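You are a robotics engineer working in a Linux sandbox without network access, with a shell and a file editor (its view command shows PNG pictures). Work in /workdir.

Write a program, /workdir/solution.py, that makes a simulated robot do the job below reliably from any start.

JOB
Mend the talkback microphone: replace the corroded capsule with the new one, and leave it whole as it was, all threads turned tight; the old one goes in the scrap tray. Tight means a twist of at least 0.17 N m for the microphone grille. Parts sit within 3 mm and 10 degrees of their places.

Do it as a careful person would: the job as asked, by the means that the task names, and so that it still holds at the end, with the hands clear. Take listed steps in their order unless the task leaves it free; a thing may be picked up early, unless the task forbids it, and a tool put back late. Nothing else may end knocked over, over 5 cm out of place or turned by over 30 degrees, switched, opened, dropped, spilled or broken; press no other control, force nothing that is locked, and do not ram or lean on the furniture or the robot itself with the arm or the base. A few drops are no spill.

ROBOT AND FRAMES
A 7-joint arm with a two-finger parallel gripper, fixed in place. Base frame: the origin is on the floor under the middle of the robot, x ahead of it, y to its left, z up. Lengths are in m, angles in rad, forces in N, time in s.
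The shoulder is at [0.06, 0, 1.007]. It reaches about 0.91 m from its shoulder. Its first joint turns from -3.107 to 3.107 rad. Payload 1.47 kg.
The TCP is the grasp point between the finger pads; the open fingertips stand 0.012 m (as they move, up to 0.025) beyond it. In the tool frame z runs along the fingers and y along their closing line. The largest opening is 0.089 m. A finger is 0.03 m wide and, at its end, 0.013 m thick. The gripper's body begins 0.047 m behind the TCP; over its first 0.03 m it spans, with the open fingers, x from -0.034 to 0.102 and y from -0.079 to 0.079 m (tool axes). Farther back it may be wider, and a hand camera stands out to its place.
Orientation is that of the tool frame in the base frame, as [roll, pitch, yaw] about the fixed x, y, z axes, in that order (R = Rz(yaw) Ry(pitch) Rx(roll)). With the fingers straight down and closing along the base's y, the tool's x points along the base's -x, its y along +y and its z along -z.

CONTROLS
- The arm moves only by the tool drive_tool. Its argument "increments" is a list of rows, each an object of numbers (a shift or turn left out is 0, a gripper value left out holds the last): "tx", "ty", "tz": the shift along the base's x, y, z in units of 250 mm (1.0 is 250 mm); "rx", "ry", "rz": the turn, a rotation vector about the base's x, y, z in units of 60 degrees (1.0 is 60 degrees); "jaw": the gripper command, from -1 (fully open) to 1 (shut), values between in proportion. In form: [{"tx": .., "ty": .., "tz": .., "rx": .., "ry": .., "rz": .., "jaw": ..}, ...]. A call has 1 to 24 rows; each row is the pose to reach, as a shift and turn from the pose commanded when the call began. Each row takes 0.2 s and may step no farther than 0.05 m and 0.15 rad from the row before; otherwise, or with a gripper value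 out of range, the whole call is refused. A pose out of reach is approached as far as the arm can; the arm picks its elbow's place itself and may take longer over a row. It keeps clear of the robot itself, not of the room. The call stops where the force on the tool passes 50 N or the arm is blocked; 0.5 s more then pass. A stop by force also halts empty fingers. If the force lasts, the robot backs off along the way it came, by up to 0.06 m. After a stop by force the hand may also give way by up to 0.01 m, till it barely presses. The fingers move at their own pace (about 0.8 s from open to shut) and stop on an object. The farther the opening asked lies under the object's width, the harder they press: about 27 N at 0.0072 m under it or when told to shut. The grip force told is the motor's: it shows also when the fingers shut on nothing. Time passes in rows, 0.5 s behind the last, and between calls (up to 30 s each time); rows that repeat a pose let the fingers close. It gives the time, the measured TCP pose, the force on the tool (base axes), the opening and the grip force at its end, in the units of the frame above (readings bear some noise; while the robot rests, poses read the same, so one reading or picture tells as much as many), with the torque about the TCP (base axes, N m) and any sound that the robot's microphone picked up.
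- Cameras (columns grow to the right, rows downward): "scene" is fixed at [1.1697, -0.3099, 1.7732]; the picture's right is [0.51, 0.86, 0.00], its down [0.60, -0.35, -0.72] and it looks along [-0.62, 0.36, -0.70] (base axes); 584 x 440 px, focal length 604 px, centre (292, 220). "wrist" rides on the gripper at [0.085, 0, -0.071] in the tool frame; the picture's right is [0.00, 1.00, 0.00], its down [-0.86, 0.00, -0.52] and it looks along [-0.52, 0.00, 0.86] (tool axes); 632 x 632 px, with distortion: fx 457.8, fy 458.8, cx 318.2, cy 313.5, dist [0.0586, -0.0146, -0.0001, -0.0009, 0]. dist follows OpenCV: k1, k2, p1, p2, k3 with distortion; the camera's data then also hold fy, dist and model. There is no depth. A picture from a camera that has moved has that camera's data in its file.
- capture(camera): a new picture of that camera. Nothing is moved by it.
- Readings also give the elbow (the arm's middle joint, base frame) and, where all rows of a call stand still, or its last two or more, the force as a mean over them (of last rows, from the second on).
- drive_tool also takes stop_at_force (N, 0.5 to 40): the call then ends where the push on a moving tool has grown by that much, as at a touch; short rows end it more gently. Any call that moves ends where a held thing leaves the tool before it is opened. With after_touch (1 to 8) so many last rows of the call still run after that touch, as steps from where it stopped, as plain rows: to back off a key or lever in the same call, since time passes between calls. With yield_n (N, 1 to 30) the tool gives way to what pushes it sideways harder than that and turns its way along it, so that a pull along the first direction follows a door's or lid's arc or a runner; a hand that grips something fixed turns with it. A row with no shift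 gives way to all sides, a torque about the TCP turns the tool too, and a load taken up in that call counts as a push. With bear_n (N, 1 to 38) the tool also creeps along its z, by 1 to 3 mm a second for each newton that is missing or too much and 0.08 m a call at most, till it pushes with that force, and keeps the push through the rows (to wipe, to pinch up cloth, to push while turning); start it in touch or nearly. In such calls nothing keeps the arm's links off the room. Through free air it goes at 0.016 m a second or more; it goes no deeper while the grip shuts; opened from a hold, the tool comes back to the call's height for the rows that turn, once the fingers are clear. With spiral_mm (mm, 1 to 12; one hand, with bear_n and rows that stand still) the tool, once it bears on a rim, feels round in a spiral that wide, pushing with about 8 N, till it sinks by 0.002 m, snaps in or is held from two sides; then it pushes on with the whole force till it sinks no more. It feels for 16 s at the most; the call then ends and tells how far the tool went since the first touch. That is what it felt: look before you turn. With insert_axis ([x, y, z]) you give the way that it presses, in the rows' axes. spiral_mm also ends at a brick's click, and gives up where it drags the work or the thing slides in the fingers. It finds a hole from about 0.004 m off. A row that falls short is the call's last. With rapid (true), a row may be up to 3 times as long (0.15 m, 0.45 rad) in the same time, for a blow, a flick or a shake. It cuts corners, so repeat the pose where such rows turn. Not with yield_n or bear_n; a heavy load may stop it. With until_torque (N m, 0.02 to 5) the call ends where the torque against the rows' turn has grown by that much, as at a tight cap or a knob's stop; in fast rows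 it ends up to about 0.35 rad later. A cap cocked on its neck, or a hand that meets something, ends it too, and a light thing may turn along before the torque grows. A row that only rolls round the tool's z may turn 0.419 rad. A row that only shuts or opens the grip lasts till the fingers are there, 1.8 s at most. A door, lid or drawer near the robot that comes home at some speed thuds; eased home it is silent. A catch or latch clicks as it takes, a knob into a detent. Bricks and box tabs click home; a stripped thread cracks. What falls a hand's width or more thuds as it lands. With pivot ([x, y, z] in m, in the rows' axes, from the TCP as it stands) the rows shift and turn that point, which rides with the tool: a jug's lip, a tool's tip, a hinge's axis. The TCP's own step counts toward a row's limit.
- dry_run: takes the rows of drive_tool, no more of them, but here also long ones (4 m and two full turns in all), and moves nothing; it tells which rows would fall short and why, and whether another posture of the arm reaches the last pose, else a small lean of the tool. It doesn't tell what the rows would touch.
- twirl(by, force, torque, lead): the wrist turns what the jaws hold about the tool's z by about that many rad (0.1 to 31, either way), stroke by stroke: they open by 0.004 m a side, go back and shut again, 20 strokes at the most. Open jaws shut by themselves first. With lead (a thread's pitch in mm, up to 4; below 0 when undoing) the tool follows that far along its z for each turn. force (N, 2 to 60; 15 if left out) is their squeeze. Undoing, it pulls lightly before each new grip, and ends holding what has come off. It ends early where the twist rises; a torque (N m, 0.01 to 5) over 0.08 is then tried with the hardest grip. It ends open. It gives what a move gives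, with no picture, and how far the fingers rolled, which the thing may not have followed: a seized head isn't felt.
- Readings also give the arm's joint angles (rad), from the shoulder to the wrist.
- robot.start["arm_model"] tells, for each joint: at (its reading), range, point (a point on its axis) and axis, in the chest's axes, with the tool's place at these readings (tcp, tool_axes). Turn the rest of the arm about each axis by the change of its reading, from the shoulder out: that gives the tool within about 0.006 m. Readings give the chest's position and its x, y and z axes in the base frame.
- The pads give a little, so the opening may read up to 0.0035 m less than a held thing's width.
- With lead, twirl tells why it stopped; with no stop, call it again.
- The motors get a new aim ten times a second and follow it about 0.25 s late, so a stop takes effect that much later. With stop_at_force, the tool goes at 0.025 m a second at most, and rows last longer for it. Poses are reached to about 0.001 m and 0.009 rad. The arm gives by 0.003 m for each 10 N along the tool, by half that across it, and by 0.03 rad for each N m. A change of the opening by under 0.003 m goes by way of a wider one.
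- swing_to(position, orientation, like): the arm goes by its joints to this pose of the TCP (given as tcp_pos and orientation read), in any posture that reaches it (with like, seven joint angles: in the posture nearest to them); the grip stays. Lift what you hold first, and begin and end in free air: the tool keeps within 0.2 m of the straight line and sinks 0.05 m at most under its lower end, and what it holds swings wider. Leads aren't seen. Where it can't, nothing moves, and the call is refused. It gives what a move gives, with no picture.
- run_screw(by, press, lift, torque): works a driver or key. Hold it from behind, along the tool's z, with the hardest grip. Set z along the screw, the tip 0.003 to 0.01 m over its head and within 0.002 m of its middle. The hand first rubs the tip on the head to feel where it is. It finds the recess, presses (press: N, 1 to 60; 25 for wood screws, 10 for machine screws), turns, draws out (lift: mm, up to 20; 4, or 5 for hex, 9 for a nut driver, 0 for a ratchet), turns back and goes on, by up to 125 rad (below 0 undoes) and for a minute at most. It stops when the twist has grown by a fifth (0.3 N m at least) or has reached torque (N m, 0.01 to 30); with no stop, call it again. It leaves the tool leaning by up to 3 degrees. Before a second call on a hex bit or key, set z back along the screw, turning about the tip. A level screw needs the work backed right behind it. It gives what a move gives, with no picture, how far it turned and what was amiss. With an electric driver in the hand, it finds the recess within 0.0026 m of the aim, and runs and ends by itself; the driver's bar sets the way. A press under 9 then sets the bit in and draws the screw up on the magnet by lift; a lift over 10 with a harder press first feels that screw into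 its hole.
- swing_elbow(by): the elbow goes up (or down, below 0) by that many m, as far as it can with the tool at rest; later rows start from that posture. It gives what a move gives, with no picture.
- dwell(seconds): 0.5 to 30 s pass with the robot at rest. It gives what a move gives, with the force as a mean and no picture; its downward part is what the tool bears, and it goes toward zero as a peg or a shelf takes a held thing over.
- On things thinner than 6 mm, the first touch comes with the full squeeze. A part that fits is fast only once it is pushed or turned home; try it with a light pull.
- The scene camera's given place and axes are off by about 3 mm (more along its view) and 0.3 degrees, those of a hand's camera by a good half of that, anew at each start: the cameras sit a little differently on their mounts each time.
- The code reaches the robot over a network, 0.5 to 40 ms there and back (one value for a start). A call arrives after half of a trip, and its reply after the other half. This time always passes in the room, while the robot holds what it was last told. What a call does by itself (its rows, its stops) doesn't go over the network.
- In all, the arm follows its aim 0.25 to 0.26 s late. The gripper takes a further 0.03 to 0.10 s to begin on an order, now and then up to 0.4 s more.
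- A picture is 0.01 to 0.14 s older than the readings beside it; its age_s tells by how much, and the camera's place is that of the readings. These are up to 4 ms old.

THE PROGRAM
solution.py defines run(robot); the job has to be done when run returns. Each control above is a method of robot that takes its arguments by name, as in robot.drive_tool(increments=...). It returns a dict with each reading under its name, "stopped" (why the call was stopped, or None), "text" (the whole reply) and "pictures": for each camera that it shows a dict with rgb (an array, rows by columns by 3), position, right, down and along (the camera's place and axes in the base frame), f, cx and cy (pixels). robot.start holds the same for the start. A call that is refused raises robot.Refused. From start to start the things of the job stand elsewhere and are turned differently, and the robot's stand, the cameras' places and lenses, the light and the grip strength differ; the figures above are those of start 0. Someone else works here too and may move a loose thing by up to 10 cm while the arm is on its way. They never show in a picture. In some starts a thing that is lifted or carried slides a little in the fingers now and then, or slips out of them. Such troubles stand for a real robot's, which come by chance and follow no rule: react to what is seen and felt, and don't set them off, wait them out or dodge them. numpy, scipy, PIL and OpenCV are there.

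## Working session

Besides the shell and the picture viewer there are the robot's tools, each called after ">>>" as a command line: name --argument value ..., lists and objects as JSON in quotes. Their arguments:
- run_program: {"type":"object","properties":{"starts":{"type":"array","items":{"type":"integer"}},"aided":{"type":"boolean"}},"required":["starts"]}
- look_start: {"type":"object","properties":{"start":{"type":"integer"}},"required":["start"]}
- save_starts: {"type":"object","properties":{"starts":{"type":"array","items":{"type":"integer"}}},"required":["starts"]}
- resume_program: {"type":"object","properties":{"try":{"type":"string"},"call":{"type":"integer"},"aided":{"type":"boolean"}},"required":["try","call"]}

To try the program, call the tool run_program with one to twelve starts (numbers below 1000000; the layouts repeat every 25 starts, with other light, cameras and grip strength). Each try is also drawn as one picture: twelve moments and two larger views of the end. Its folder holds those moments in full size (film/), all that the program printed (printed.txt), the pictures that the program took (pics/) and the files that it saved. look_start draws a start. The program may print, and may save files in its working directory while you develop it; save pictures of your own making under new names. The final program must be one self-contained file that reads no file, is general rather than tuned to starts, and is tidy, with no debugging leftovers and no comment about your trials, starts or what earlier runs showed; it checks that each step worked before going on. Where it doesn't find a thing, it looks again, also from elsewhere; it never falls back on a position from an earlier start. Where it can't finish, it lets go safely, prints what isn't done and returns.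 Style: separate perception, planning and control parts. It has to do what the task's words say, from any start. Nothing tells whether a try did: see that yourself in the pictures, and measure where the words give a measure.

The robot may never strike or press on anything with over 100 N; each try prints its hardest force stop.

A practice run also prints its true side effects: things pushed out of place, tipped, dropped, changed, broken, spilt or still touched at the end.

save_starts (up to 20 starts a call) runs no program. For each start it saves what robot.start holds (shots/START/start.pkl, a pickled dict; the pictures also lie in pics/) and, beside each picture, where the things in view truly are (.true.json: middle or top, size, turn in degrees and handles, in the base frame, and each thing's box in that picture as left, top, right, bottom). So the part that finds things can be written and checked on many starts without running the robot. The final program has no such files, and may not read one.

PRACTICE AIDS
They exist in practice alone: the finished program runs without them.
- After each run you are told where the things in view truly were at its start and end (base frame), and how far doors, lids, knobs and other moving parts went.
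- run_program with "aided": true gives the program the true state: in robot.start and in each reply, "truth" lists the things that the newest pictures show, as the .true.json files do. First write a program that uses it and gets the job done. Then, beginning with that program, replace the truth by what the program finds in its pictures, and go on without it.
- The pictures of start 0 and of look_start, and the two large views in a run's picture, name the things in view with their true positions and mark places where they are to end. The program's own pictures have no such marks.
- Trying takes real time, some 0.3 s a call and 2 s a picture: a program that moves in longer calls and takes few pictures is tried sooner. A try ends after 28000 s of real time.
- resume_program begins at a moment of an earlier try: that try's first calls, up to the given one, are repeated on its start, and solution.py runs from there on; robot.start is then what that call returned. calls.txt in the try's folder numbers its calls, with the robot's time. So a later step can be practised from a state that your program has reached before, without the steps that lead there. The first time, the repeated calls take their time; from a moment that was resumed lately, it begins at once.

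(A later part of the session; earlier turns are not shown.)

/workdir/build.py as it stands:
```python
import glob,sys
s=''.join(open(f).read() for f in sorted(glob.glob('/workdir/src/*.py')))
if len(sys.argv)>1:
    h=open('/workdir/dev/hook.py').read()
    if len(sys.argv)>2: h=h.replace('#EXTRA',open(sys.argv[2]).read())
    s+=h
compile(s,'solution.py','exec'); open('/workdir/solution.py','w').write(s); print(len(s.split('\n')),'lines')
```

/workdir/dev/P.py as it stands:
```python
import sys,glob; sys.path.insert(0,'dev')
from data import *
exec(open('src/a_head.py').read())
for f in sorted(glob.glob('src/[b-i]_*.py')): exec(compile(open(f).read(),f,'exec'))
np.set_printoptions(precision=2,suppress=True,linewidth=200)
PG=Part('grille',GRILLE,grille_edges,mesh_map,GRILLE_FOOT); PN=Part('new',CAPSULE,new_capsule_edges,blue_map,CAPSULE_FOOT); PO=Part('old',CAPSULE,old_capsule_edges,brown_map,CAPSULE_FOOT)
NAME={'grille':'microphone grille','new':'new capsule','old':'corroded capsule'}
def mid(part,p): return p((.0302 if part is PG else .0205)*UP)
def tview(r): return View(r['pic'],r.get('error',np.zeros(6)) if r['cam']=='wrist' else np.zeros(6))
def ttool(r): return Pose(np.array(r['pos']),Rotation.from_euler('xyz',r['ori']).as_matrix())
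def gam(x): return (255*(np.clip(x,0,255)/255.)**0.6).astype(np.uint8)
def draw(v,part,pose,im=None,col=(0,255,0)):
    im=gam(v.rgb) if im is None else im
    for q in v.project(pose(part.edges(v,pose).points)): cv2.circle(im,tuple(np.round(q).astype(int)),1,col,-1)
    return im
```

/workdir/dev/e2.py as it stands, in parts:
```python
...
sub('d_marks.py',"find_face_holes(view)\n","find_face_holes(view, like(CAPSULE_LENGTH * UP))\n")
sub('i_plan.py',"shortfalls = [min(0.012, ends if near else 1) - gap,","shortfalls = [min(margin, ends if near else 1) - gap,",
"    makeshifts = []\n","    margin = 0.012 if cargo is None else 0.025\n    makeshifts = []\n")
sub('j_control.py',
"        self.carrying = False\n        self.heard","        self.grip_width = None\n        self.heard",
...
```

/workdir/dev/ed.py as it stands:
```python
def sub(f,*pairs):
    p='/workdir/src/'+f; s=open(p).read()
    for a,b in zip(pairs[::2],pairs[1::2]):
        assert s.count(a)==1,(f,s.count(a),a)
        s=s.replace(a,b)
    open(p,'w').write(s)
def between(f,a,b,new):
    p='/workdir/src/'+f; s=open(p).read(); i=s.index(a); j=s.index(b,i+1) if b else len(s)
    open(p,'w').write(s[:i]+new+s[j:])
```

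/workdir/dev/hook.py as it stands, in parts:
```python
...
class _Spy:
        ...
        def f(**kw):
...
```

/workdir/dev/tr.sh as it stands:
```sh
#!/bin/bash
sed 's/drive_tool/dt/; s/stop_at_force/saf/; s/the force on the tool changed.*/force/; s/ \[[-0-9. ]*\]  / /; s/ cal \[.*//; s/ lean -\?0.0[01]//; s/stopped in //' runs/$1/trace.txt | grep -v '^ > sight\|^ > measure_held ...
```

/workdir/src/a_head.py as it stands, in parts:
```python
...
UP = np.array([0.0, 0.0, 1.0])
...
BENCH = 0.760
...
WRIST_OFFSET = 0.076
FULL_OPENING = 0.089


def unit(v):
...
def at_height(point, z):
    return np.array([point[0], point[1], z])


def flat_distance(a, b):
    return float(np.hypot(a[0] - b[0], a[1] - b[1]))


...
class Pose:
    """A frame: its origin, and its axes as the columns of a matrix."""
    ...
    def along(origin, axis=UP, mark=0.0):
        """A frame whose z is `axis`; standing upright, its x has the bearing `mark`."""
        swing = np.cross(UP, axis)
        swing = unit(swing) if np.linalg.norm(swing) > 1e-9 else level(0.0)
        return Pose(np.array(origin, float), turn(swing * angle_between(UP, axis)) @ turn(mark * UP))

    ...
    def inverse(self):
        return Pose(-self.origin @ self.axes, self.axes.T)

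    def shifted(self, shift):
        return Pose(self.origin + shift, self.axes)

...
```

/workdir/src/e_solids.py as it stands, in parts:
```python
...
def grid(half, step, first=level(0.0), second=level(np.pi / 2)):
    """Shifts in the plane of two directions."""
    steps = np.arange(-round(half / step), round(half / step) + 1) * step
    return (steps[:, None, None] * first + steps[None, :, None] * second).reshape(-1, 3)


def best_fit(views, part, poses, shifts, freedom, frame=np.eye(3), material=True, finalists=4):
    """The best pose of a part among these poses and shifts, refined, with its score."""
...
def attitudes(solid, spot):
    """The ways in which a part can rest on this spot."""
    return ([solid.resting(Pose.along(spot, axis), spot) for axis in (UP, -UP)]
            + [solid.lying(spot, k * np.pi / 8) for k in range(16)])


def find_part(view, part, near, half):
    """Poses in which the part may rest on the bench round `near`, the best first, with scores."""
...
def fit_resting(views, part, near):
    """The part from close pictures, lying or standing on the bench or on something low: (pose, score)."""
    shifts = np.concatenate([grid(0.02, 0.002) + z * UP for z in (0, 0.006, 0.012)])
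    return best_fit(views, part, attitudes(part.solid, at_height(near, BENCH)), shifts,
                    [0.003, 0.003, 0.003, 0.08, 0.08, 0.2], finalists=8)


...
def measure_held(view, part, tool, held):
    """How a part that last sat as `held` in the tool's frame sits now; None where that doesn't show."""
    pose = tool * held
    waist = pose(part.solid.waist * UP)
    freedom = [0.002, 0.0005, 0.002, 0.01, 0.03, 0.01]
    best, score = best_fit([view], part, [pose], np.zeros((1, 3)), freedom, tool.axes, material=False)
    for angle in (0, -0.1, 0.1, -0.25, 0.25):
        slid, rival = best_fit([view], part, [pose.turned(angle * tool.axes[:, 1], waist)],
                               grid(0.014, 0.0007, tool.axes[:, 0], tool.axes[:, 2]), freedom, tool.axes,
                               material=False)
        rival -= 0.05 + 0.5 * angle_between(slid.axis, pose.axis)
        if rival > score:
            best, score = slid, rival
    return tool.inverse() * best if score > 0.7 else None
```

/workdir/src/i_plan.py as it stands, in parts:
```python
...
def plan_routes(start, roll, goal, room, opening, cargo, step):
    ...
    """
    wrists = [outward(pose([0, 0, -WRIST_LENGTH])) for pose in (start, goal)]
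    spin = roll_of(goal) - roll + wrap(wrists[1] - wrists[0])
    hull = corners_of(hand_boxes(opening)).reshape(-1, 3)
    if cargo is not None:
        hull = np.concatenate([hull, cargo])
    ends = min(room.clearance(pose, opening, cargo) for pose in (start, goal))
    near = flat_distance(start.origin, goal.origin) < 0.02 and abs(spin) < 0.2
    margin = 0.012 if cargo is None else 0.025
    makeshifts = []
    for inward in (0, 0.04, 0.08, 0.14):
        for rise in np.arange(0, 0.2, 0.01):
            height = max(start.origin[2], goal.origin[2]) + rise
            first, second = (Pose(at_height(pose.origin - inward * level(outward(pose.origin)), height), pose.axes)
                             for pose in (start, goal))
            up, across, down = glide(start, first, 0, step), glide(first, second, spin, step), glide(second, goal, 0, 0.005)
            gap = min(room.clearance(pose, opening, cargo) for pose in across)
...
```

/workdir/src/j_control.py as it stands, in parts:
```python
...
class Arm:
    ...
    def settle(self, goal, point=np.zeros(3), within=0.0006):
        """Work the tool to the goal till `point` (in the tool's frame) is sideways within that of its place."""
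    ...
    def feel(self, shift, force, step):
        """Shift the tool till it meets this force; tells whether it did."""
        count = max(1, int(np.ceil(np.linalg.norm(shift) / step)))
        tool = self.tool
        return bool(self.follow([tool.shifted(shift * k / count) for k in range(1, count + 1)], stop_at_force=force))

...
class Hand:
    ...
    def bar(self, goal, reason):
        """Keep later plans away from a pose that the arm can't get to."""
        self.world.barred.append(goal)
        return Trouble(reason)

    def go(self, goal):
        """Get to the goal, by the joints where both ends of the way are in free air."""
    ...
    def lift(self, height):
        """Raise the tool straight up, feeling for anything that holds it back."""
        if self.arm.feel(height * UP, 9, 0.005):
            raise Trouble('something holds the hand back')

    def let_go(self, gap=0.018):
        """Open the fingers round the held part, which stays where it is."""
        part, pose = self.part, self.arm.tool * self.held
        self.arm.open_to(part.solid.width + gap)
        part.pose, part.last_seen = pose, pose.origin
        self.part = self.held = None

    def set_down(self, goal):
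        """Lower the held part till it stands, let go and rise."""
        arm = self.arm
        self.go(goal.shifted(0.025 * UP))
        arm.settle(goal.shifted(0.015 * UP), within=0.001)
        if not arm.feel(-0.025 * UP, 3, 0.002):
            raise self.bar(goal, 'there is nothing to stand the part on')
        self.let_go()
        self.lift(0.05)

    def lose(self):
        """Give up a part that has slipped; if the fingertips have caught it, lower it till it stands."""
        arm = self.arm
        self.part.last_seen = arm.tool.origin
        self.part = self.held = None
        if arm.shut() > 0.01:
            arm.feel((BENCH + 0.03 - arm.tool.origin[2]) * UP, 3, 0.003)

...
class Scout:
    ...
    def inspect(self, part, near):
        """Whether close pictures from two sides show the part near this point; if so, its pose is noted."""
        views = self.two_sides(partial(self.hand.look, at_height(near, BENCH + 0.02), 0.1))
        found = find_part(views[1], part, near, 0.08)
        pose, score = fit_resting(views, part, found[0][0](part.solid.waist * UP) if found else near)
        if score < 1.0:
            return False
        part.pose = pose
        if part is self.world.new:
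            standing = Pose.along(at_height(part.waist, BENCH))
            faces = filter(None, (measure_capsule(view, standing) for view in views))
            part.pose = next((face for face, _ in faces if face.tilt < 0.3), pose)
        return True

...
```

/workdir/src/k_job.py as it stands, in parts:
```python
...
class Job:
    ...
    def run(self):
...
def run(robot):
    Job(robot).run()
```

View /workdir/dev/s.png

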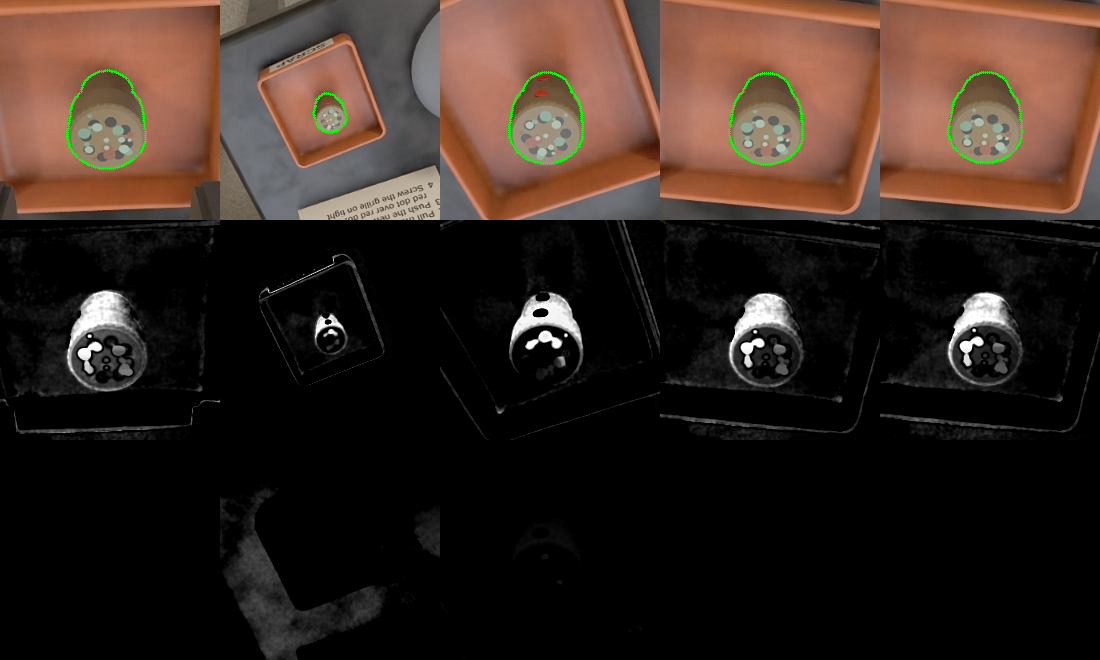

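```bash
cd /workdir && W=150 dev/tr.sh 033_start33 | sed -n '/pic 10$/,/pic 11$/p'; cat > dev/x.py <<'E'
exec(open('dev/P.py').read())
R=run('runs/033_start33'); V=[tview(R[11]),tview(R[12])]
for near in ([.598,.115,.78],[.604,.116,.78]):
    near=np.array(near); f=find_part(V[1],PO,near,.08); print([(p(.032*UP),round(np.degrees(p.tilt)),round(s,2)) for p,s in f])
    p,s=fit_resting(V,PO,f[0][0](.032*UP) if f else near); print(p.origin*1000,np.degrees(p.tilt),s)
    p,s=fit_resting(V,PO,near); print(p.origin*1000,np.degrees(p.tilt),s)
E
python3 dev/x.py; echo; grep -h "stop_at_force': 3}" runs/029*/trace.txt runs/03*/trace.txt | grep -o 'drive_tool [0-9]* .*row [0-9]*' | sed 's/drive_tool \([0-9]*\).*row \([0-9]*\)/\1:\2/' | sort | uniq -c | tr '\n' ';'
```

```text
   pic 10
   155 dt 2  [597.3 114.6 949.3] roll 4.50 F [0.0, 0.3, -1.2] Tz -0.01 w 0.0264   
   160 dt 22 {'saf': 8} [596.6 115.  841.4] roll 4.50 F [-0.6, 0.1, -0.8] Tz 0.0 w 0.0264 
   161 dt 2 {'saf': 8} [597.  114.2 830.7] roll 4.50 F [0.5, 0.8, 0.5] Tz 0.01 w 0.0264   
   162 dt 1  [598.  115.4 824.6] roll 4.50 F [-2.2, -0.1, 5.4] Tz 0.0 w 0.0264   
   162 dt 1  [598.3 115.2 824.5] roll 4.50 F [-0.5, 1.1, 7.9] Tz 0.02 w 0.0264   
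   163 dt 1  [598.3 115.3 824.4] roll 4.50 F [-0.6, 2.2, 10.3] Tz -0.05 w 0.0264   
   164 dt 1  [598.4 114.6 824.2] roll 4.50 F [0.6, 1.2, 14.5] Tz -0.06 w 0.0264   
   165 dt 1  [598.1 114.4 824.2] roll 4.50 F [0.8, 1.0, 16.0] Tz -0.04 w 0.0264   
   165 dt 1  [598.3 114.4 823.8] roll 4.50 F [-0.1, 0.5, 21.9] Tz -0.02 w 0.0264   
   166 dt 1  [597.6 113.9 822.6] roll 4.50 F [1.0, -0.1, 20.5] Tz -0.02 w 0.0264   
   167 dt 1  [597.7 114.6 821.7] roll 4.50 F [0.9, 0.8, 21.3] Tz -0.04 w 0.0264   
   168 dt 13 {'saf': 3} [597.7 114.6 818.3] roll 4.50 F [0.5, 0.5, -0.5] Tz 0.01 w 0.0264 row 3: force
   169 dt 1  [597.8 114.6 818.3] roll 4.50 F [-0.6, -0.1, -0.6] Tz 0.01 w 0.0444   
   172 dt 10 {'saf': 9} [597.8 114.4 868.3] roll 4.50 F [-0.1, 0.2, -0.1] Tz -0.02 w 0.0444 
 > confirm corroded capsule
   pic 11
[(array([0.6 , 0.11, 0.79]), 1, 1.35)]
[596.56 114.05 765.26] 0.42357045405047417 1.0981125495029418
[596.55 114.02 765.22] 0.37132348815875277 1.0903992926908623
[(array([0.6 , 0.11, 0.79]), 3, 1.35)]
[597.51 113.18 766.52] 1.5366118967843307 1.1030308744802988
[596.56 114.09 765.3 ] 0.4743515651019739 1.0869830215108696

     41 13:10;     13 13:11;      1 13:2;      1 13:3;      1 13:5;      2 13:8;     20 13:9;      4 17:11;     14 17:12;      6 17:13;      1 17:6;      1 17:7;      4 17:8;      2 17:9;
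```

```bash
cd /workdir && grep -H 'measure_held held' runs/0[123]*/trace.txt | sed 's/runs\///; s/\/trace.txt: < measure_held held//; s/ at .*err/ err/; s/\[ */[/g' | tr -s ' ' | awk '{s=$0; gsub(/[][]/," ",s); split(s,a," "); if (a[4]>44.5||a[4]<39||a[2]>2.5||a[2]<-2.5||a[5]>4||a[5]<-4) print}' | cut -c1-110; python3 - <<'E'
exec(open('dev/ed.py').read())
between('e_solids.py','def fit_resting','def fit_mounted','''def fit_resting(views, part, near):
    """The part from close pictures, lying or standing on the bench or on something low: (pose, score)."""
    shifts = np.concatenate([grid(0.02, 0.002) + z * UP for z in (0, 0.004, 0.008, 0.012)])
    pose, _ = best_fit(views, part, attitudes(part.solid, at_height(near, BENCH)), shifts,
                       [0.003, 0.003, 0.003, 0.08, 0.08, 0.2], finalists=8)
    scores = [best_fit([view], part, [pose], np.zeros((1, 3)), [0.0005, 0.0005, 0.0005, 0, 0, 0])[1] for view in views]
    return pose, np.mean(scores)


''')
E
cat > dev/tins.py <<'E'
exec(open('dev/P.py').read())
import re
from multiprocessing import Pool
def one(d):
    tr=open(d+'/trace.txt').read(); out=[]
    ms=list(re.finditer(r' > inspect (.*)\n((?:   .*\n)*) < inspect',tr))
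    if not ms: return out
    R=run(d)
    for m in ms[:9]:
        ks=[int(x) for x in re.findall(r'pic (\d+)',m.group(2))]; P={'grille':PG,'new capsule':PN,'corroded capsule':PO}[m.group(1)]
        if len(ks)!=2: continue
        V=[tview(R[k-2]) for k in ks]; t=ttool(R[ks[0]-2]); near=t([0,0,.1]); f=find_part(V[1],P,near,.08)
        p,s=fit_resting(V,P,f[0][0](P.solid.waist*UP) if f else near); tr_=R[ks[1]-2]['T'].get(NAME[P.name])
        e=1000*np.linalg.norm(mid(P,p)-tr_['centre']) if tr_ else 999
        out.append((P.name,e<8,round(s,2)))
    return out
if __name__=='__main__':
    with Pool(2) as p: O=sum(p.map(one,sorted(glob.glob('runs/03*'))),[])
    for n in ('grille','new','old'):
        for ok in (True,False): print(n,ok,sorted(float(s) for a,b,s in O if a==n and b==ok))
E
time OMP_NUM_THREADS=1 python3 dev/tins.py
```

```text
017_start4 [-12.1 0.1 39.4] [38.9 -0.3 -92.1] err [0.6 -0.4 0.4] tilt* 0 dyaw -0
017_start4 [-12.1 0.1 39.4] [39. -0.1 -92.1] err [0.2 0.2 0.1] tilt* 0 dyaw 0
018_start4 [-13. -0.1 39.7] [38.9 -0.4 -92.1] err [-0.7 0.1 -0.6] tilt* 0 dyaw -0
018_start4 [-13. -0.1 39.6] [39. -0.5 -92.1] err [-0.3 -0. 0.7] tilt* 0 dyaw -0
019_start14 [-2.7 -0.2 42.4] [7.3 0.8 -99.7] err [0.6 0.4 0.1] tilt* 4 dyaw 0
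019_start14 [-2.8 -0.2 42.4] [7.4 0.7 -99.7] err [0.1 -0.7 0.4] tilt* 0 dyaw 0
027_start1 [-0.4 -0.2 51.3] [-1.7 0.8 -100. ] err [-0. -0.2 -1.6] tilt* 1 dyaw 114
027_start18 [-18.3 0. 36.8] [56.7 0.1 -82.4] err [0.4 0.4 0.8] tilt* 0 dyaw 0
027_start18 [-18.3 -0.1 36.8] [56.7 0.2 -82.4] err [0.2 -0.1 1.1] tilt* 0 dyaw -0
027_start5 [0.3 -0. 55.5] [-2.8 0.3 -100. ] err [-0.1 -0.1 -0.9] tilt* 0 dyaw 27
029_start8 [1.2 0. 52.8] [-1.9 1. -100. ] err [0.9 0.8 1.2] tilt* 1 dyaw 85
030_start4 [-12.2 -0.1 39.5] [39.1 -0. -92. ] err [-0.9 0.5 0. ] tilt* 0 dyaw -1
030_start4 [-12.3 -0.1 39.4] [39.2 0. -92. ] err [-0.9 0.4 0.3] tilt* 0 dyaw -0
031_start29 [-12.7 0.1 39.2] [39. 0.1 -92.1] err [0.3 -0.1 0.2] tilt* 0 dyaw 0
031_start29 [-12.7 0.1 39.2] [39. 0.2 -92.1] err [0.6 0. 0.5] tilt* 0 dyaw 0
033_start34 [-6.3 0.2 41.5] [18.8 -0.3 -98.2] err [0.4 0.2 0.1] tilt* 1 dyaw 153
033_start37 [-6.3 0. 41.1] [19.6 0.1 -98.1] err [0.5 0.2 0.4] tilt* 0 dyaw 0
033_start37 [-6.3 -0. 41.1] [19.6 0.1 -98.1] err [0.2 0.2 0.5] tilt* 0 dyaw 0
grille True [0.83, 1.09, 1.28, 1.56, 1.61, 1.7, 1.71, 1.73, 1.75, 1.77, 1.81]
grille False [0.05, 0.12, 0.36, 0.42, 0.45, 0.46]
new True [1.08, 1.09, 1.34, 1.46, 1.58, 1.72, 1.74, 1.76, 1.8]
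new False []
old True [1.32, 1.33, 1.36]
old False [0.0, 0.0, 0.0, 0.0, 0.0, 0.0, 0.0, 0.0, 0.0, 0.0, 0.3, 0.34, 0.35, 0.37, 0.47]
real	3m29.720s
user	5m26.044s
sys	0m8.842s
```

```bash
cd /workdir && python3 - <<'E'
exec(open('dev/ed.py').read())
between('j_control.py','    def set_down','    def lose','''    def set_down(self, goal):
        """Lower the held part till it stands, let go and rise.  It stands early where it has slid in the fingers."""
        arm, part = self.arm, self.part
        self.go(goal.shifted((SLIDE + 0.008) * UP))
        arm.settle(goal.shifted((SLIDE + 0.008) * UP), within=0.001)
        if not arm.feel(-(SLIDE + 0.018) * UP, 3, 0.002):
            raise self.bar(goal, 'there is nothing to stand the part on')
        self.let_go()
        part.pose = part.pose.shifted((goal.origin[2] - arm.tool.origin[2]) * UP)
        self.lift(0.05)

''')
sub('a_head.py',"FULL_OPENING = 0.089\n","FULL_OPENING = 0.089\nSLIDE = 0.022  # how far a held part may slide in the fingers\n")
sub('e_solids.py',"grid(0.014, 0.0007, tool","grid(SLIDE, 0.0008, tool")
sub('i_plan.py',"0.012 if cargo is None else 0.025","0.012 if cargo is None else SLIDE + 0.003")
sub('j_control.py',"        if score < 1.0:\n","        if score < 0.75:\n")
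E
cat > dev/theld.py <<'E'
exec(open('dev/P.py').read())
import re,time
E=[]
for d in sorted(glob.glob('runs/027*')+glob.glob('runs/029*')+glob.glob('runs/03[03]*')):
    R=run(d)
    for k,r in enumerate(R):
        t=r['T'].get('microphone grille')
        if r['label']=='put_on' and t and .047<r['width']<.0505 and r['pos'][2]>.93 and flat_distance(r['pos'],t['centre'])<.02 and t['tilt']<3:
            tool=ttool(r); held=tool.inverse()*Pose.along(tool([0,0,.010])-.032*UP); t0=time.time()
            h=measure_held(tview(r),PG,tool,held)
            E.append(np.r_[1000*(mid(PG,tool*h)-t['centre']),np.degrees((tool*h).tilt),time.time()-t0] if h else [99]*5)
E=np.abs(E); print(len(E),np.percentile(E,[50,90,100],axis=0))
E
python3 dev/theld.py
```

```text
29 [[0.97 1.19 0.41 0.53 2.88]
 [1.58 2.04 0.79 1.47 3.06]
 [1.94 2.75 1.3  4.24 3.28]]
```

```bash
cd /workdir && cat > dev/theld.py <<'E'
exec(open('dev/P.py').read())
E=[]
for d in sorted(glob.glob('runs/027*')+glob.glob('runs/029*')+glob.glob('runs/03[03]*')):
    R=run(d)
    for k,r in enumerate(R):
        t=r['T'].get('microphone grille')
        if r['label']=='put_on' and t and .047<r['width']<.0505 and r['pos'][2]>.93 and flat_distance(r['pos'],t['centre'])<.02 and t['tilt']<3:
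            tool=ttool(r); held=tool.inverse()*Pose.along(tool([0,0,.010])-.032*UP)
            h=measure_held(tview(r),PG,tool,held); tc=tool.inverse()(t['centre'])
            E.append(np.r_[1000*(mid(PG,h)-tc),1000*tc,np.degrees((tool*h).tilt),t['tilt'],int(d.split('start')[1])])
E=np.array(E); print(np.round(E[np.argsort(-np.hypot(E[:,0],E[:,1]))][:8],1)); print(E.mean(0),E.std(0))
E
python3 dev/theld.py; grep -h 'measure_held held' runs/03[03]*/trace.txt | grep -v 'dyaw -\?[01]$' | sed 's/.*err//' | tr -s ' ' | tr '\n' ';'
```

```text
[[-3.   0.3  0.3 -0.5  0.2 11.5  4.2  1.  36. ]
 [ 1.5 -2.  -0.1 -0.5  0.6 11.9  0.5  1.  16. ]
 [ 2.1  1.2  0.2 -0.6 -0.4 11.9  0.5  1.  13. ]
 [-0.1 -2.3 -0.4  0.1  0.4 11.4  0.2  1.  17. ]
 [ 1.8 -1.3 -0.1 -0.1 -0.1 11.5  0.4  1.  10. ]
 [ 0.6 -2.1 -0.5 -0.3  0.5 13.6  0.3  1.  14. ]
 [ 1.7  1.  -0.2 -0.2 -0.2 12.6  0.1  1.   4. ]
 [ 1.5  1.3  0.2 -0.3 -0.4 11.8  0.8  1.  18. ]]
[ 0.28  0.11 -0.18 -0.31  0.11 13.16  0.87  0.76 14.59] [ 1.23  1.17  0.48  0.42  0.33  3.35  1.08  0.43 10.47]
 [-0.1 -0.6 0.1] tilt* 0 dyaw -153; [-0.4 1.1 -0.2] tilt* 1 dyaw 12; [-0.5 0.4 0.3] tilt* 1 dyaw 68; [-0.4 0.8 -0.4] tilt* 1 dyaw 57; [-0.7 0.4 -0.7] tilt* 1 dyaw 8; [-0.1 -0.1 -0.2] tilt* 1 dyaw 72; [-0.1 -0.4 0.1] tilt* 0 dyaw 22; [0.8 0.6 0.1] tilt* 10 dyaw 64; [-0.2 0.5 -0.2] tilt* 0 dyaw 51; [-0.6 -0.1 0.2] tilt* 1 dyaw 126; [-0.2 0.4 0.1] tilt* 1 dyaw 61; [-0.2 -0.1 -0.9] tilt* 1 dyaw 87; [0.4 0.2 0.1] tilt* 1 dyaw 153; [0.2 0.5 0.3] tilt* 1 dyaw 74; [-0.1 0.5 -0.5] tilt* 1 dyaw 145;
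```

```bash
cd /workdir && python3 dev/mkdrop.py 38:n:1:0.03 26:o:1:0.05 27:g:1:0.06 28:o:1:0.003 29:n:1:0.026 30:g:1:0.012 35:n:1:0.022 && python3 build.py dev dev/extra.py
```

```text
2193 lines
```

>>> run_program --starts '[38,26,27,28,29,30,35]' --aided true

```text
start 38: the program ran to its end; ended at 464 s after 274 calls; force stops 0; side effects: none; picture: runs/034_start38/film.png
truly, at the start (base frame, m): talkback microphone middle [0.567, 0.257, 0.812], turned -78.0 degrees; new capsule middle [0.589, 0.379, 0.786], turned -66.0 degrees; microphone grille middle [0.567, 0.257, 0.884], turned -78.0 degrees; talk scrap top [0.543, 0.079, 0.764], turned -87.0 degrees; white capsule block middle [0.589, 0.379, 0.767], turned -86.0 degrees; scrap tray middle [0.543, 0.079, 0.773], turned -87.0 degrees
truly, at the end (base frame, m): talkback microphone middle [0.567, 0.257, 0.812], turned -78.0 degrees; new capsule middle [0.618, 0.045, 0.772], turned -14.0 degrees; microphone grille middle [0.501, 0.177, 0.79], turned 106.0 degrees; corroded capsule middle [0.545, 0.081, 0.784], turned -88.0 degrees; talk scrap top [0.543, 0.079, 0.764], turned -87.0 degrees; scrap tray middle [0.543, 0.079, 0.773], turned -87.0 degrees; duster middle [0.862, 0.142, 0.76]; white capsule block middle [0.589, 0.379, 0.767], turned -86.0 degrees; tester key middle [0.888, 0.315, 0.782], slid to -0.0 (shut 0.0, open 0.002)
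truly, parts that move: tester key slides from 0 (shut) to 2 (open) mm: -0 at the start, -0 to -0 on the way, -0 at the end; charger switch turns from -12 (shut) to 12 (open) degrees: -12 at the start, -12 to -12 on the way, -12 at the end; spring contact slides from 0 (shut) to 3 (open) mm: -0 at the start, -0 to -0 on the way, -0 at the end
FORCED DROP n 1 0.03
Trouble: the part slipped out of the fingers
Trouble: the new capsule does not show clearly
Trouble: there is no way to take the new capsule
Trouble: there is no way to take the new capsule
Trouble: there is no way to take the new capsule
Trouble: there is no way to take the new capsule
Not done: the new capsule is not fitted.
Not done: the grille is not screwed on tight.
surve take_ scrap plug_ searc stand stand plug_ searc stand stand stand stand T -0.01 turned None sim 464 cpu 52 pics 28

start 26: the program ran to its end; ended at 442 s after 309 calls; force stops 0; side effects: talk worn was dropped, not set down; picture: runs/034_start26/film.png
truly, at the start (base frame, m): talkback microphone middle [0.622, 0.204, 0.812], turned -122.0 degrees; new capsule middle [0.636, 0.364, 0.786], turned -101.0 degrees; microphone grille middle [0.622, 0.204, 0.884], turned -122.0 degrees; talk scrap top [0.613, 0.032, 0.764], turned -93.0 degrees; scrap tray middle [0.613, 0.032, 0.773], turned -93.0 degrees
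truly, at the end (base frame, m): talkback microphone middle [0.623, 0.205, 0.812], turned -122.0 degrees; microphone grille middle [0.623, 0.205, 0.884], turned -41.0 degrees; corroded capsule middle [0.688, 0.115, 0.772], turned 168.0 degrees; talk scrap top [0.613, 0.032, 0.764], turned -93.0 degrees; white capsule block middle [0.636, 0.364, 0.767], turned -121.0 degrees; scrap tray middle [0.613, 0.032, 0.773], turned -93.0 degrees; tester key middle [0.938, 0.265, 0.782], slid to -0.0 (shut 0.0, open 0.002); duster middle [0.912, 0.092, 0.76]; battery tester middle [0.95, 0.29, 0.775], turned 0.0 degrees
truly, parts that move: tester key slides from 0 (shut) to 2 (open) mm: -0 at the start, -0 to -0 on the way, -0 at the end; charger switch turns from -12 (shut) to 12 (open) degrees: -12 at the start, -12 to -12 on the way, -12 at the end; spring contact slides from 0 (shut) to 3 (open) mm: -0 at the start, -0 to -0 on the way, -0 at the end; desk lamp switch slides from 0 (shut) to 2 (open) mm: -0 at the start, -0 to -0 on the way, -0 at the end
FORCED DROP o 1 0.05
Trouble: the part slipped out of the fingers
Trouble: there is no way to take the corroded capsule
Trouble: there is no way to take the corroded capsule
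Trouble: there is no way to take the corroded capsule
Trouble: there is no way to take the corroded capsule
Trouble: there is no way to take the corroded capsule
Not done: the corroded capsule is not in the scrap tray.
surve take_ scrap searc scrap scrap scrap scrap scrap plug_ put_o screw T 0.26 turned 18.9 sim 442 cpu 38 pics 30

start 27: the program ran to its end; ended at 526 s after 323 calls; force stops 0; side effects: none; picture: runs/034_start27/film.png
truly, at the start (base frame, m): talkback microphone middle [0.317, 0.573, 0.812], turned -42.0 degrees; new capsule middle [0.182, 0.634, 0.786], turned -38.0 degrees; microphone grille middle [0.317, 0.573, 0.884], turned -42.0 degrees; talk scrap top [0.382, 0.442, 0.764], turned -56.0 degrees; scrap tray middle [0.382, 0.442, 0.773], turned -56.0 degrees
truly, at the end (base frame, m): talkback microphone middle [0.317, 0.573, 0.812], turned -43.0 degrees; microphone grille middle [0.317, 0.573, 0.884], turned 145.0 degrees; corroded capsule middle [0.382, 0.445, 0.784], turned -33.0 degrees; talk scrap top [0.382, 0.442, 0.764], turned -56.0 degrees; scrap tray middle [0.382, 0.442, 0.773], turned -56.0 degrees; white capsule block middle [0.182, 0.634, 0.767], turned -58.0 degrees; tester key middle [0.476, 0.781, 0.782], slid to -0.0 (shut 0.0, open 0.002); battery tester middle [0.467, 0.807, 0.775], turned 44.0 degrees; duster middle [0.58, 0.639, 0.76]
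truly, parts that move: tester key slides from 0 (shut) to 2 (open) mm: -0 at the start, -0 to -0 on the way, -0 at the end; charger switch turns from -12 (shut) to 12 (open) degrees: -12 at the start, -12 to -12 on the way, -12 at the end; spring contact slides from 0 (shut) to 3 (open) mm: -0 at the start, -0 to -0 on the way, -0 at the end; desk lamp switch slides from 0 (shut) to 2 (open) mm: -0 at the start, -0 to -0 on the way, -0 at the end
FORCED DROP g 1 0.06
Trouble: the part slipped out of the fingers
surve take_ searc scrap plug_ stand stand put_o screw T 0.28 turned 18.6 sim 526 cpu 59 pics 29

start 28: the program ran to its end; ended at 486 s after 340 calls; force stops 0; side effects: none; picture: runs/034_start28/film.png
truly, at the start (base frame, m): talkback microphone middle [0.592, 0.208, 0.812], turned -102.0 degrees; new capsule middle [0.582, 0.335, 0.786], turned -73.0 degrees; microphone grille middle [0.592, 0.208, 0.884], turned -102.0 degrees; talk scrap top [0.608, 0.047, 0.764], turned -90.0 degrees; scrap tray middle [0.608, 0.047, 0.773], turned -90.0 degrees
truly, at the end (base frame, m): talkback microphone middle [0.593, 0.209, 0.812], turned -102.0 degrees; microphone grille middle [0.593, 0.209, 0.884], turned -128.0 degrees; corroded capsule middle [0.61, 0.047, 0.784], turned -83.0 degrees; talk scrap top [0.608, 0.047, 0.764], turned -90.0 degrees; white capsule block middle [0.582, 0.335, 0.767], turned -93.0 degrees; scrap tray middle [0.608, 0.047, 0.773], turned -90.0 degrees; tester key middle [0.888, 0.265, 0.782], slid to -0.0 (shut 0.0, open 0.002); duster middle [0.862, 0.092, 0.76]; battery tester middle [0.9, 0.29, 0.775], turned 0.0 degrees
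truly, parts that move: tester key slides from 0 (shut) to 2 (open) mm: -0 at the start, -0 to -0 on the way, -0 at the end; spring contact slides from 0 (shut) to 3 (open) mm: -0 at the start, -0 to -0 on the way, -0 at the end; charger switch turns from -12 (shut) to 12 (open) degrees: -12 at the start, -12 to -12 on the way, -12 at the end
FORCED DROP o 1 0.003
Trouble: the part slipped out of the fingers
Trouble: the corroded capsule is not where it was
Trouble: the corroded capsule is not where it was
surve take_ scrap searc scrap searc scrap searc scrap plug_ put_o screw T 0.25 turned 18.9 sim 486 cpu 51 pics 33

start 29: the program ran to its end; ended at 274 s after 163 calls; force stops 0; side effects: none; picture: runs/034_start29/film.png
truly, at the start (base frame, m): talkback microphone middle [0.703, 0.213, 0.812], turned -63.0 degrees; new capsule middle [0.725, 0.385, 0.786], turned -53.0 degrees; microphone grille middle [0.703, 0.213, 0.884], turned -63.0 degrees; talk scrap top [0.689, 0.035, 0.764], turned -105.0 degrees
truly, at the end (base frame, m): talkback microphone middle [0.704, 0.213, 0.812], turned -63.0 degrees; new capsule middle [0.78, 0.242, 0.772], turned -159.0 degrees; microphone grille middle [0.642, 0.315, 0.79], turned 39.0 degrees; corroded capsule middle [0.693, 0.037, 0.784], turned -133.0 degrees; talk scrap top [0.689, 0.035, 0.764], turned -105.0 degrees; white capsule block middle [0.725, 0.385, 0.767], turned -73.0 degrees; spring contact middle [0.975, 0.32, 0.787], slid to -0.0 (shut 0.0, open 0.003); tester key middle [0.988, 0.265, 0.782], slid to -0.0 (shut 0.0, open 0.002); battery tester middle [1.0, 0.29, 0.775], turned 0.0 degrees; scrap tray middle [0.689, 0.035, 0.773], turned -105.0 degrees; duster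 middle [0.962, 0.092, 0.76]; charger switch middle [0.978, 0.478, 0.789], turned to -12.0 degrees (shut -12.0, open 12.0); desk lamp middle [1.121, 0.1, 0.988], turned -120.0 degrees; battery charger middle [1.03, 0.53, 0.778], turned 0.0 degrees; dead cell tub middle [1.18, 0.25, 0.795], turned 0.0 degrees
truly, parts that move: tester key slides from 0 (shut) to 2 (open) mm: -0 at the start, -0 to -0 on the way, -0 at the end; charger switch turns from -12 (shut) to 12 (open) degrees: -12 at the start, -12 to -12 on the way, -12 at the end; spring contact slides from 0 (shut) to 3 (open) mm: -0 at the start, -0 to -0 on the way, -0 at the end
FORCED DROP n 1 0.026
Trouble: the part slipped out of the fingers
Trouble: there is no way to take the new capsule
Trouble: there is no way to take the new capsule
Trouble: there is no way to take the new capsule
Trouble: there is no way to take the new capsule
Trouble: there is no way to take the new capsule
Trouble: there is no way to take the new capsule
Not done: the new capsule is not fitted.
Not done: the grille is not screwed on tight.
surve take_ scrap plug_ searc stand stand stand stand stand stand T 0.01 turned None sim 274 cpu 27 pics 17

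start 30: the program ran to its end; ended at 1095 s after 589 calls; force stops 0; side effects: none; picture: runs/034_start30/film.png
truly, at the start (base frame, m): talkback microphone middle [0.567, 0.272, 0.812], turned -88.0 degrees; new capsule middle [0.417, 0.345, 0.786], turned -92.0 degrees; microphone grille middle [0.567, 0.272, 0.884], turned -88.0 degrees; talk scrap top [0.463, 0.126, 0.764], turned -67.0 degrees; white capsule block middle [0.417, 0.345, 0.767], turned -112.0 degrees; scrap tray middle [0.463, 0.126, 0.773], turned -67.0 degrees
truly, at the end (base frame, m): talkback microphone middle [0.567, 0.272, 0.812], turned -88.0 degrees; new capsule middle [0.567, 0.272, 0.878], turned -85.0 degrees; microphone grille middle [0.803, 0.174, 0.785], turned -98.0 degrees; corroded capsule middle [0.465, 0.13, 0.784], turned -138.0 degrees; talk scrap top [0.463, 0.126, 0.764], turned -67.0 degrees; white capsule block middle [0.417, 0.345, 0.767], turned -112.0 degrees; scrap tray middle [0.463, 0.126, 0.773], turned -67.0 degrees; tester key middle [0.789, 0.315, 0.782], slid to -0.0 (shut 0.0, open 0.002); battery tester middle [0.801, 0.34, 0.775], turned 0.0 degrees; duster middle [0.763, 0.142, 0.76]; charger switch middle [0.778, 0.528, 0.789], turned to -12.0 degrees (shut -12.0, open 12.0); desk lamp middle [0.921, 0.15, 0.988], turned -120.0 degrees
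truly, parts that move: spring contact slides from 0 (shut) to 3 (open) mm: -0 at the start, -0 to -0 on the way, -0 at the end; tester key slides from 0 (shut) to 2 (open) mm: -0 at the start, -0 to -0 on the way, -0 at the end; charger switch turns from -12 (shut) to 12 (open) degrees: -12 at the start, -12 to -12 on the way, -12 at the end
FORCED DROP g 1 0.012
Trouble: the part slipped out of the fingers
Trouble: the grille is nowhere to be seen
Trouble: the grille is nowhere to be seen
Trouble: the grille is nowhere to be seen
Trouble: the grille is nowhere to be seen
Trouble: the grille is nowhere to be seen
Trouble: the grille is nowhere to be seen
Not done: the grille is not screwed on tight.
surve take_ searc searc searc searc searc searc scrap plug_ T 0.00 turned None sim 1095 cpu 254 pics 90

start 35: the program ran to its end; ended at 561 s after 352 calls; force stops 0; side effects: none; picture: runs/034_start35/film.png
truly, at the start (base frame, m): talkback microphone middle [0.234, 0.518, 0.812], turned -26.0 degrees; new capsule middle [0.136, 0.677, 0.786], turned -24.0 degrees; microphone grille middle [0.234, 0.518, 0.884], turned -26.0 degrees; talk scrap top [0.352, 0.392, 0.764], turned -36.0 degrees; scrap tray middle [0.352, 0.392, 0.773], turned -36.0 degrees; white capsule block middle [0.136, 0.677, 0.767], turned -44.0 degrees
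truly, at the end (base frame, m): talkback microphone middle [0.234, 0.518, 0.812], turned -26.0 degrees; microphone grille middle [0.234, 0.518, 0.884], turned 34.0 degrees; corroded capsule middle [0.352, 0.395, 0.784], turned -46.0 degrees; talk scrap top [0.352, 0.392, 0.764], turned -36.0 degrees; scrap tray middle [0.352, 0.392, 0.773], turned -36.0 degrees; white capsule block middle [0.136, 0.677, 0.767], turned -44.0 degrees; tester key middle [0.405, 0.78, 0.782], slid to -0.0 (shut 0.0, open 0.002); duster middle [0.509, 0.639, 0.76]; battery tester middle [0.396, 0.806, 0.775], turned 45.0 degrees; charger switch middle [0.248, 0.923, 0.789], turned to -12.0 degrees (shut -12.0, open 12.0)
truly, parts that move: spring contact slides from 0 (shut) to 3 (open) mm: -0 at the start, -0 to -0 on the way, -0 at the end; tester key slides from 0 (shut) to 2 (open) mm: -0 at the start, -0 to -0 on the way, -0 at the end; charger switch turns from -12 (shut) to 12 (open) degrees: -12 at the start, -12 to -12 on the way, -12 at the end
FORCED DROP n 1 0.022
Trouble: the part slipped out of the fingers
surve take_ scrap plug_ searc stand stand plug_ put_o screw T 0.26 turned 18.7 sim 561 cpu 46 pics 33
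```

```bash
cd /workdir; ls; wc -l src/*.py; ls runs | tail -8; cat build.py
```

```text
build.py
dev
pics
runs
shots
solution.py
src
start0
  170 src/a_head.py
  108 src/b_view.py
  108 src/c_edges.py
  132 src/d_marks.py
  216 src/e_solids.py
   98 src/f_survey.py
   34 src/g_calib.py
  376 src/i_plan.py
  538 src/j_control.py
  332 src/k_job.py
 2112 total
033_start37
034_start26
034_start27
034_start28
034_start29
034_start30
034_start35
034_start38
import glob,sys
s=''.join(open(f).read() for f in sorted(glob.glob('/workdir/src/*.py')))
if len(sys.argv)>1:
    h=open('/workdir/dev/hook.py').read()
    if len(sys.argv)>2: h=h.replace('#EXTRA',open(sys.argv[2]).read())
    s+=h
compile(s,'solution.py','exec'); open('/workdir/solution.py','w').write(s); print(len(s.split('\n')),'lines')
```

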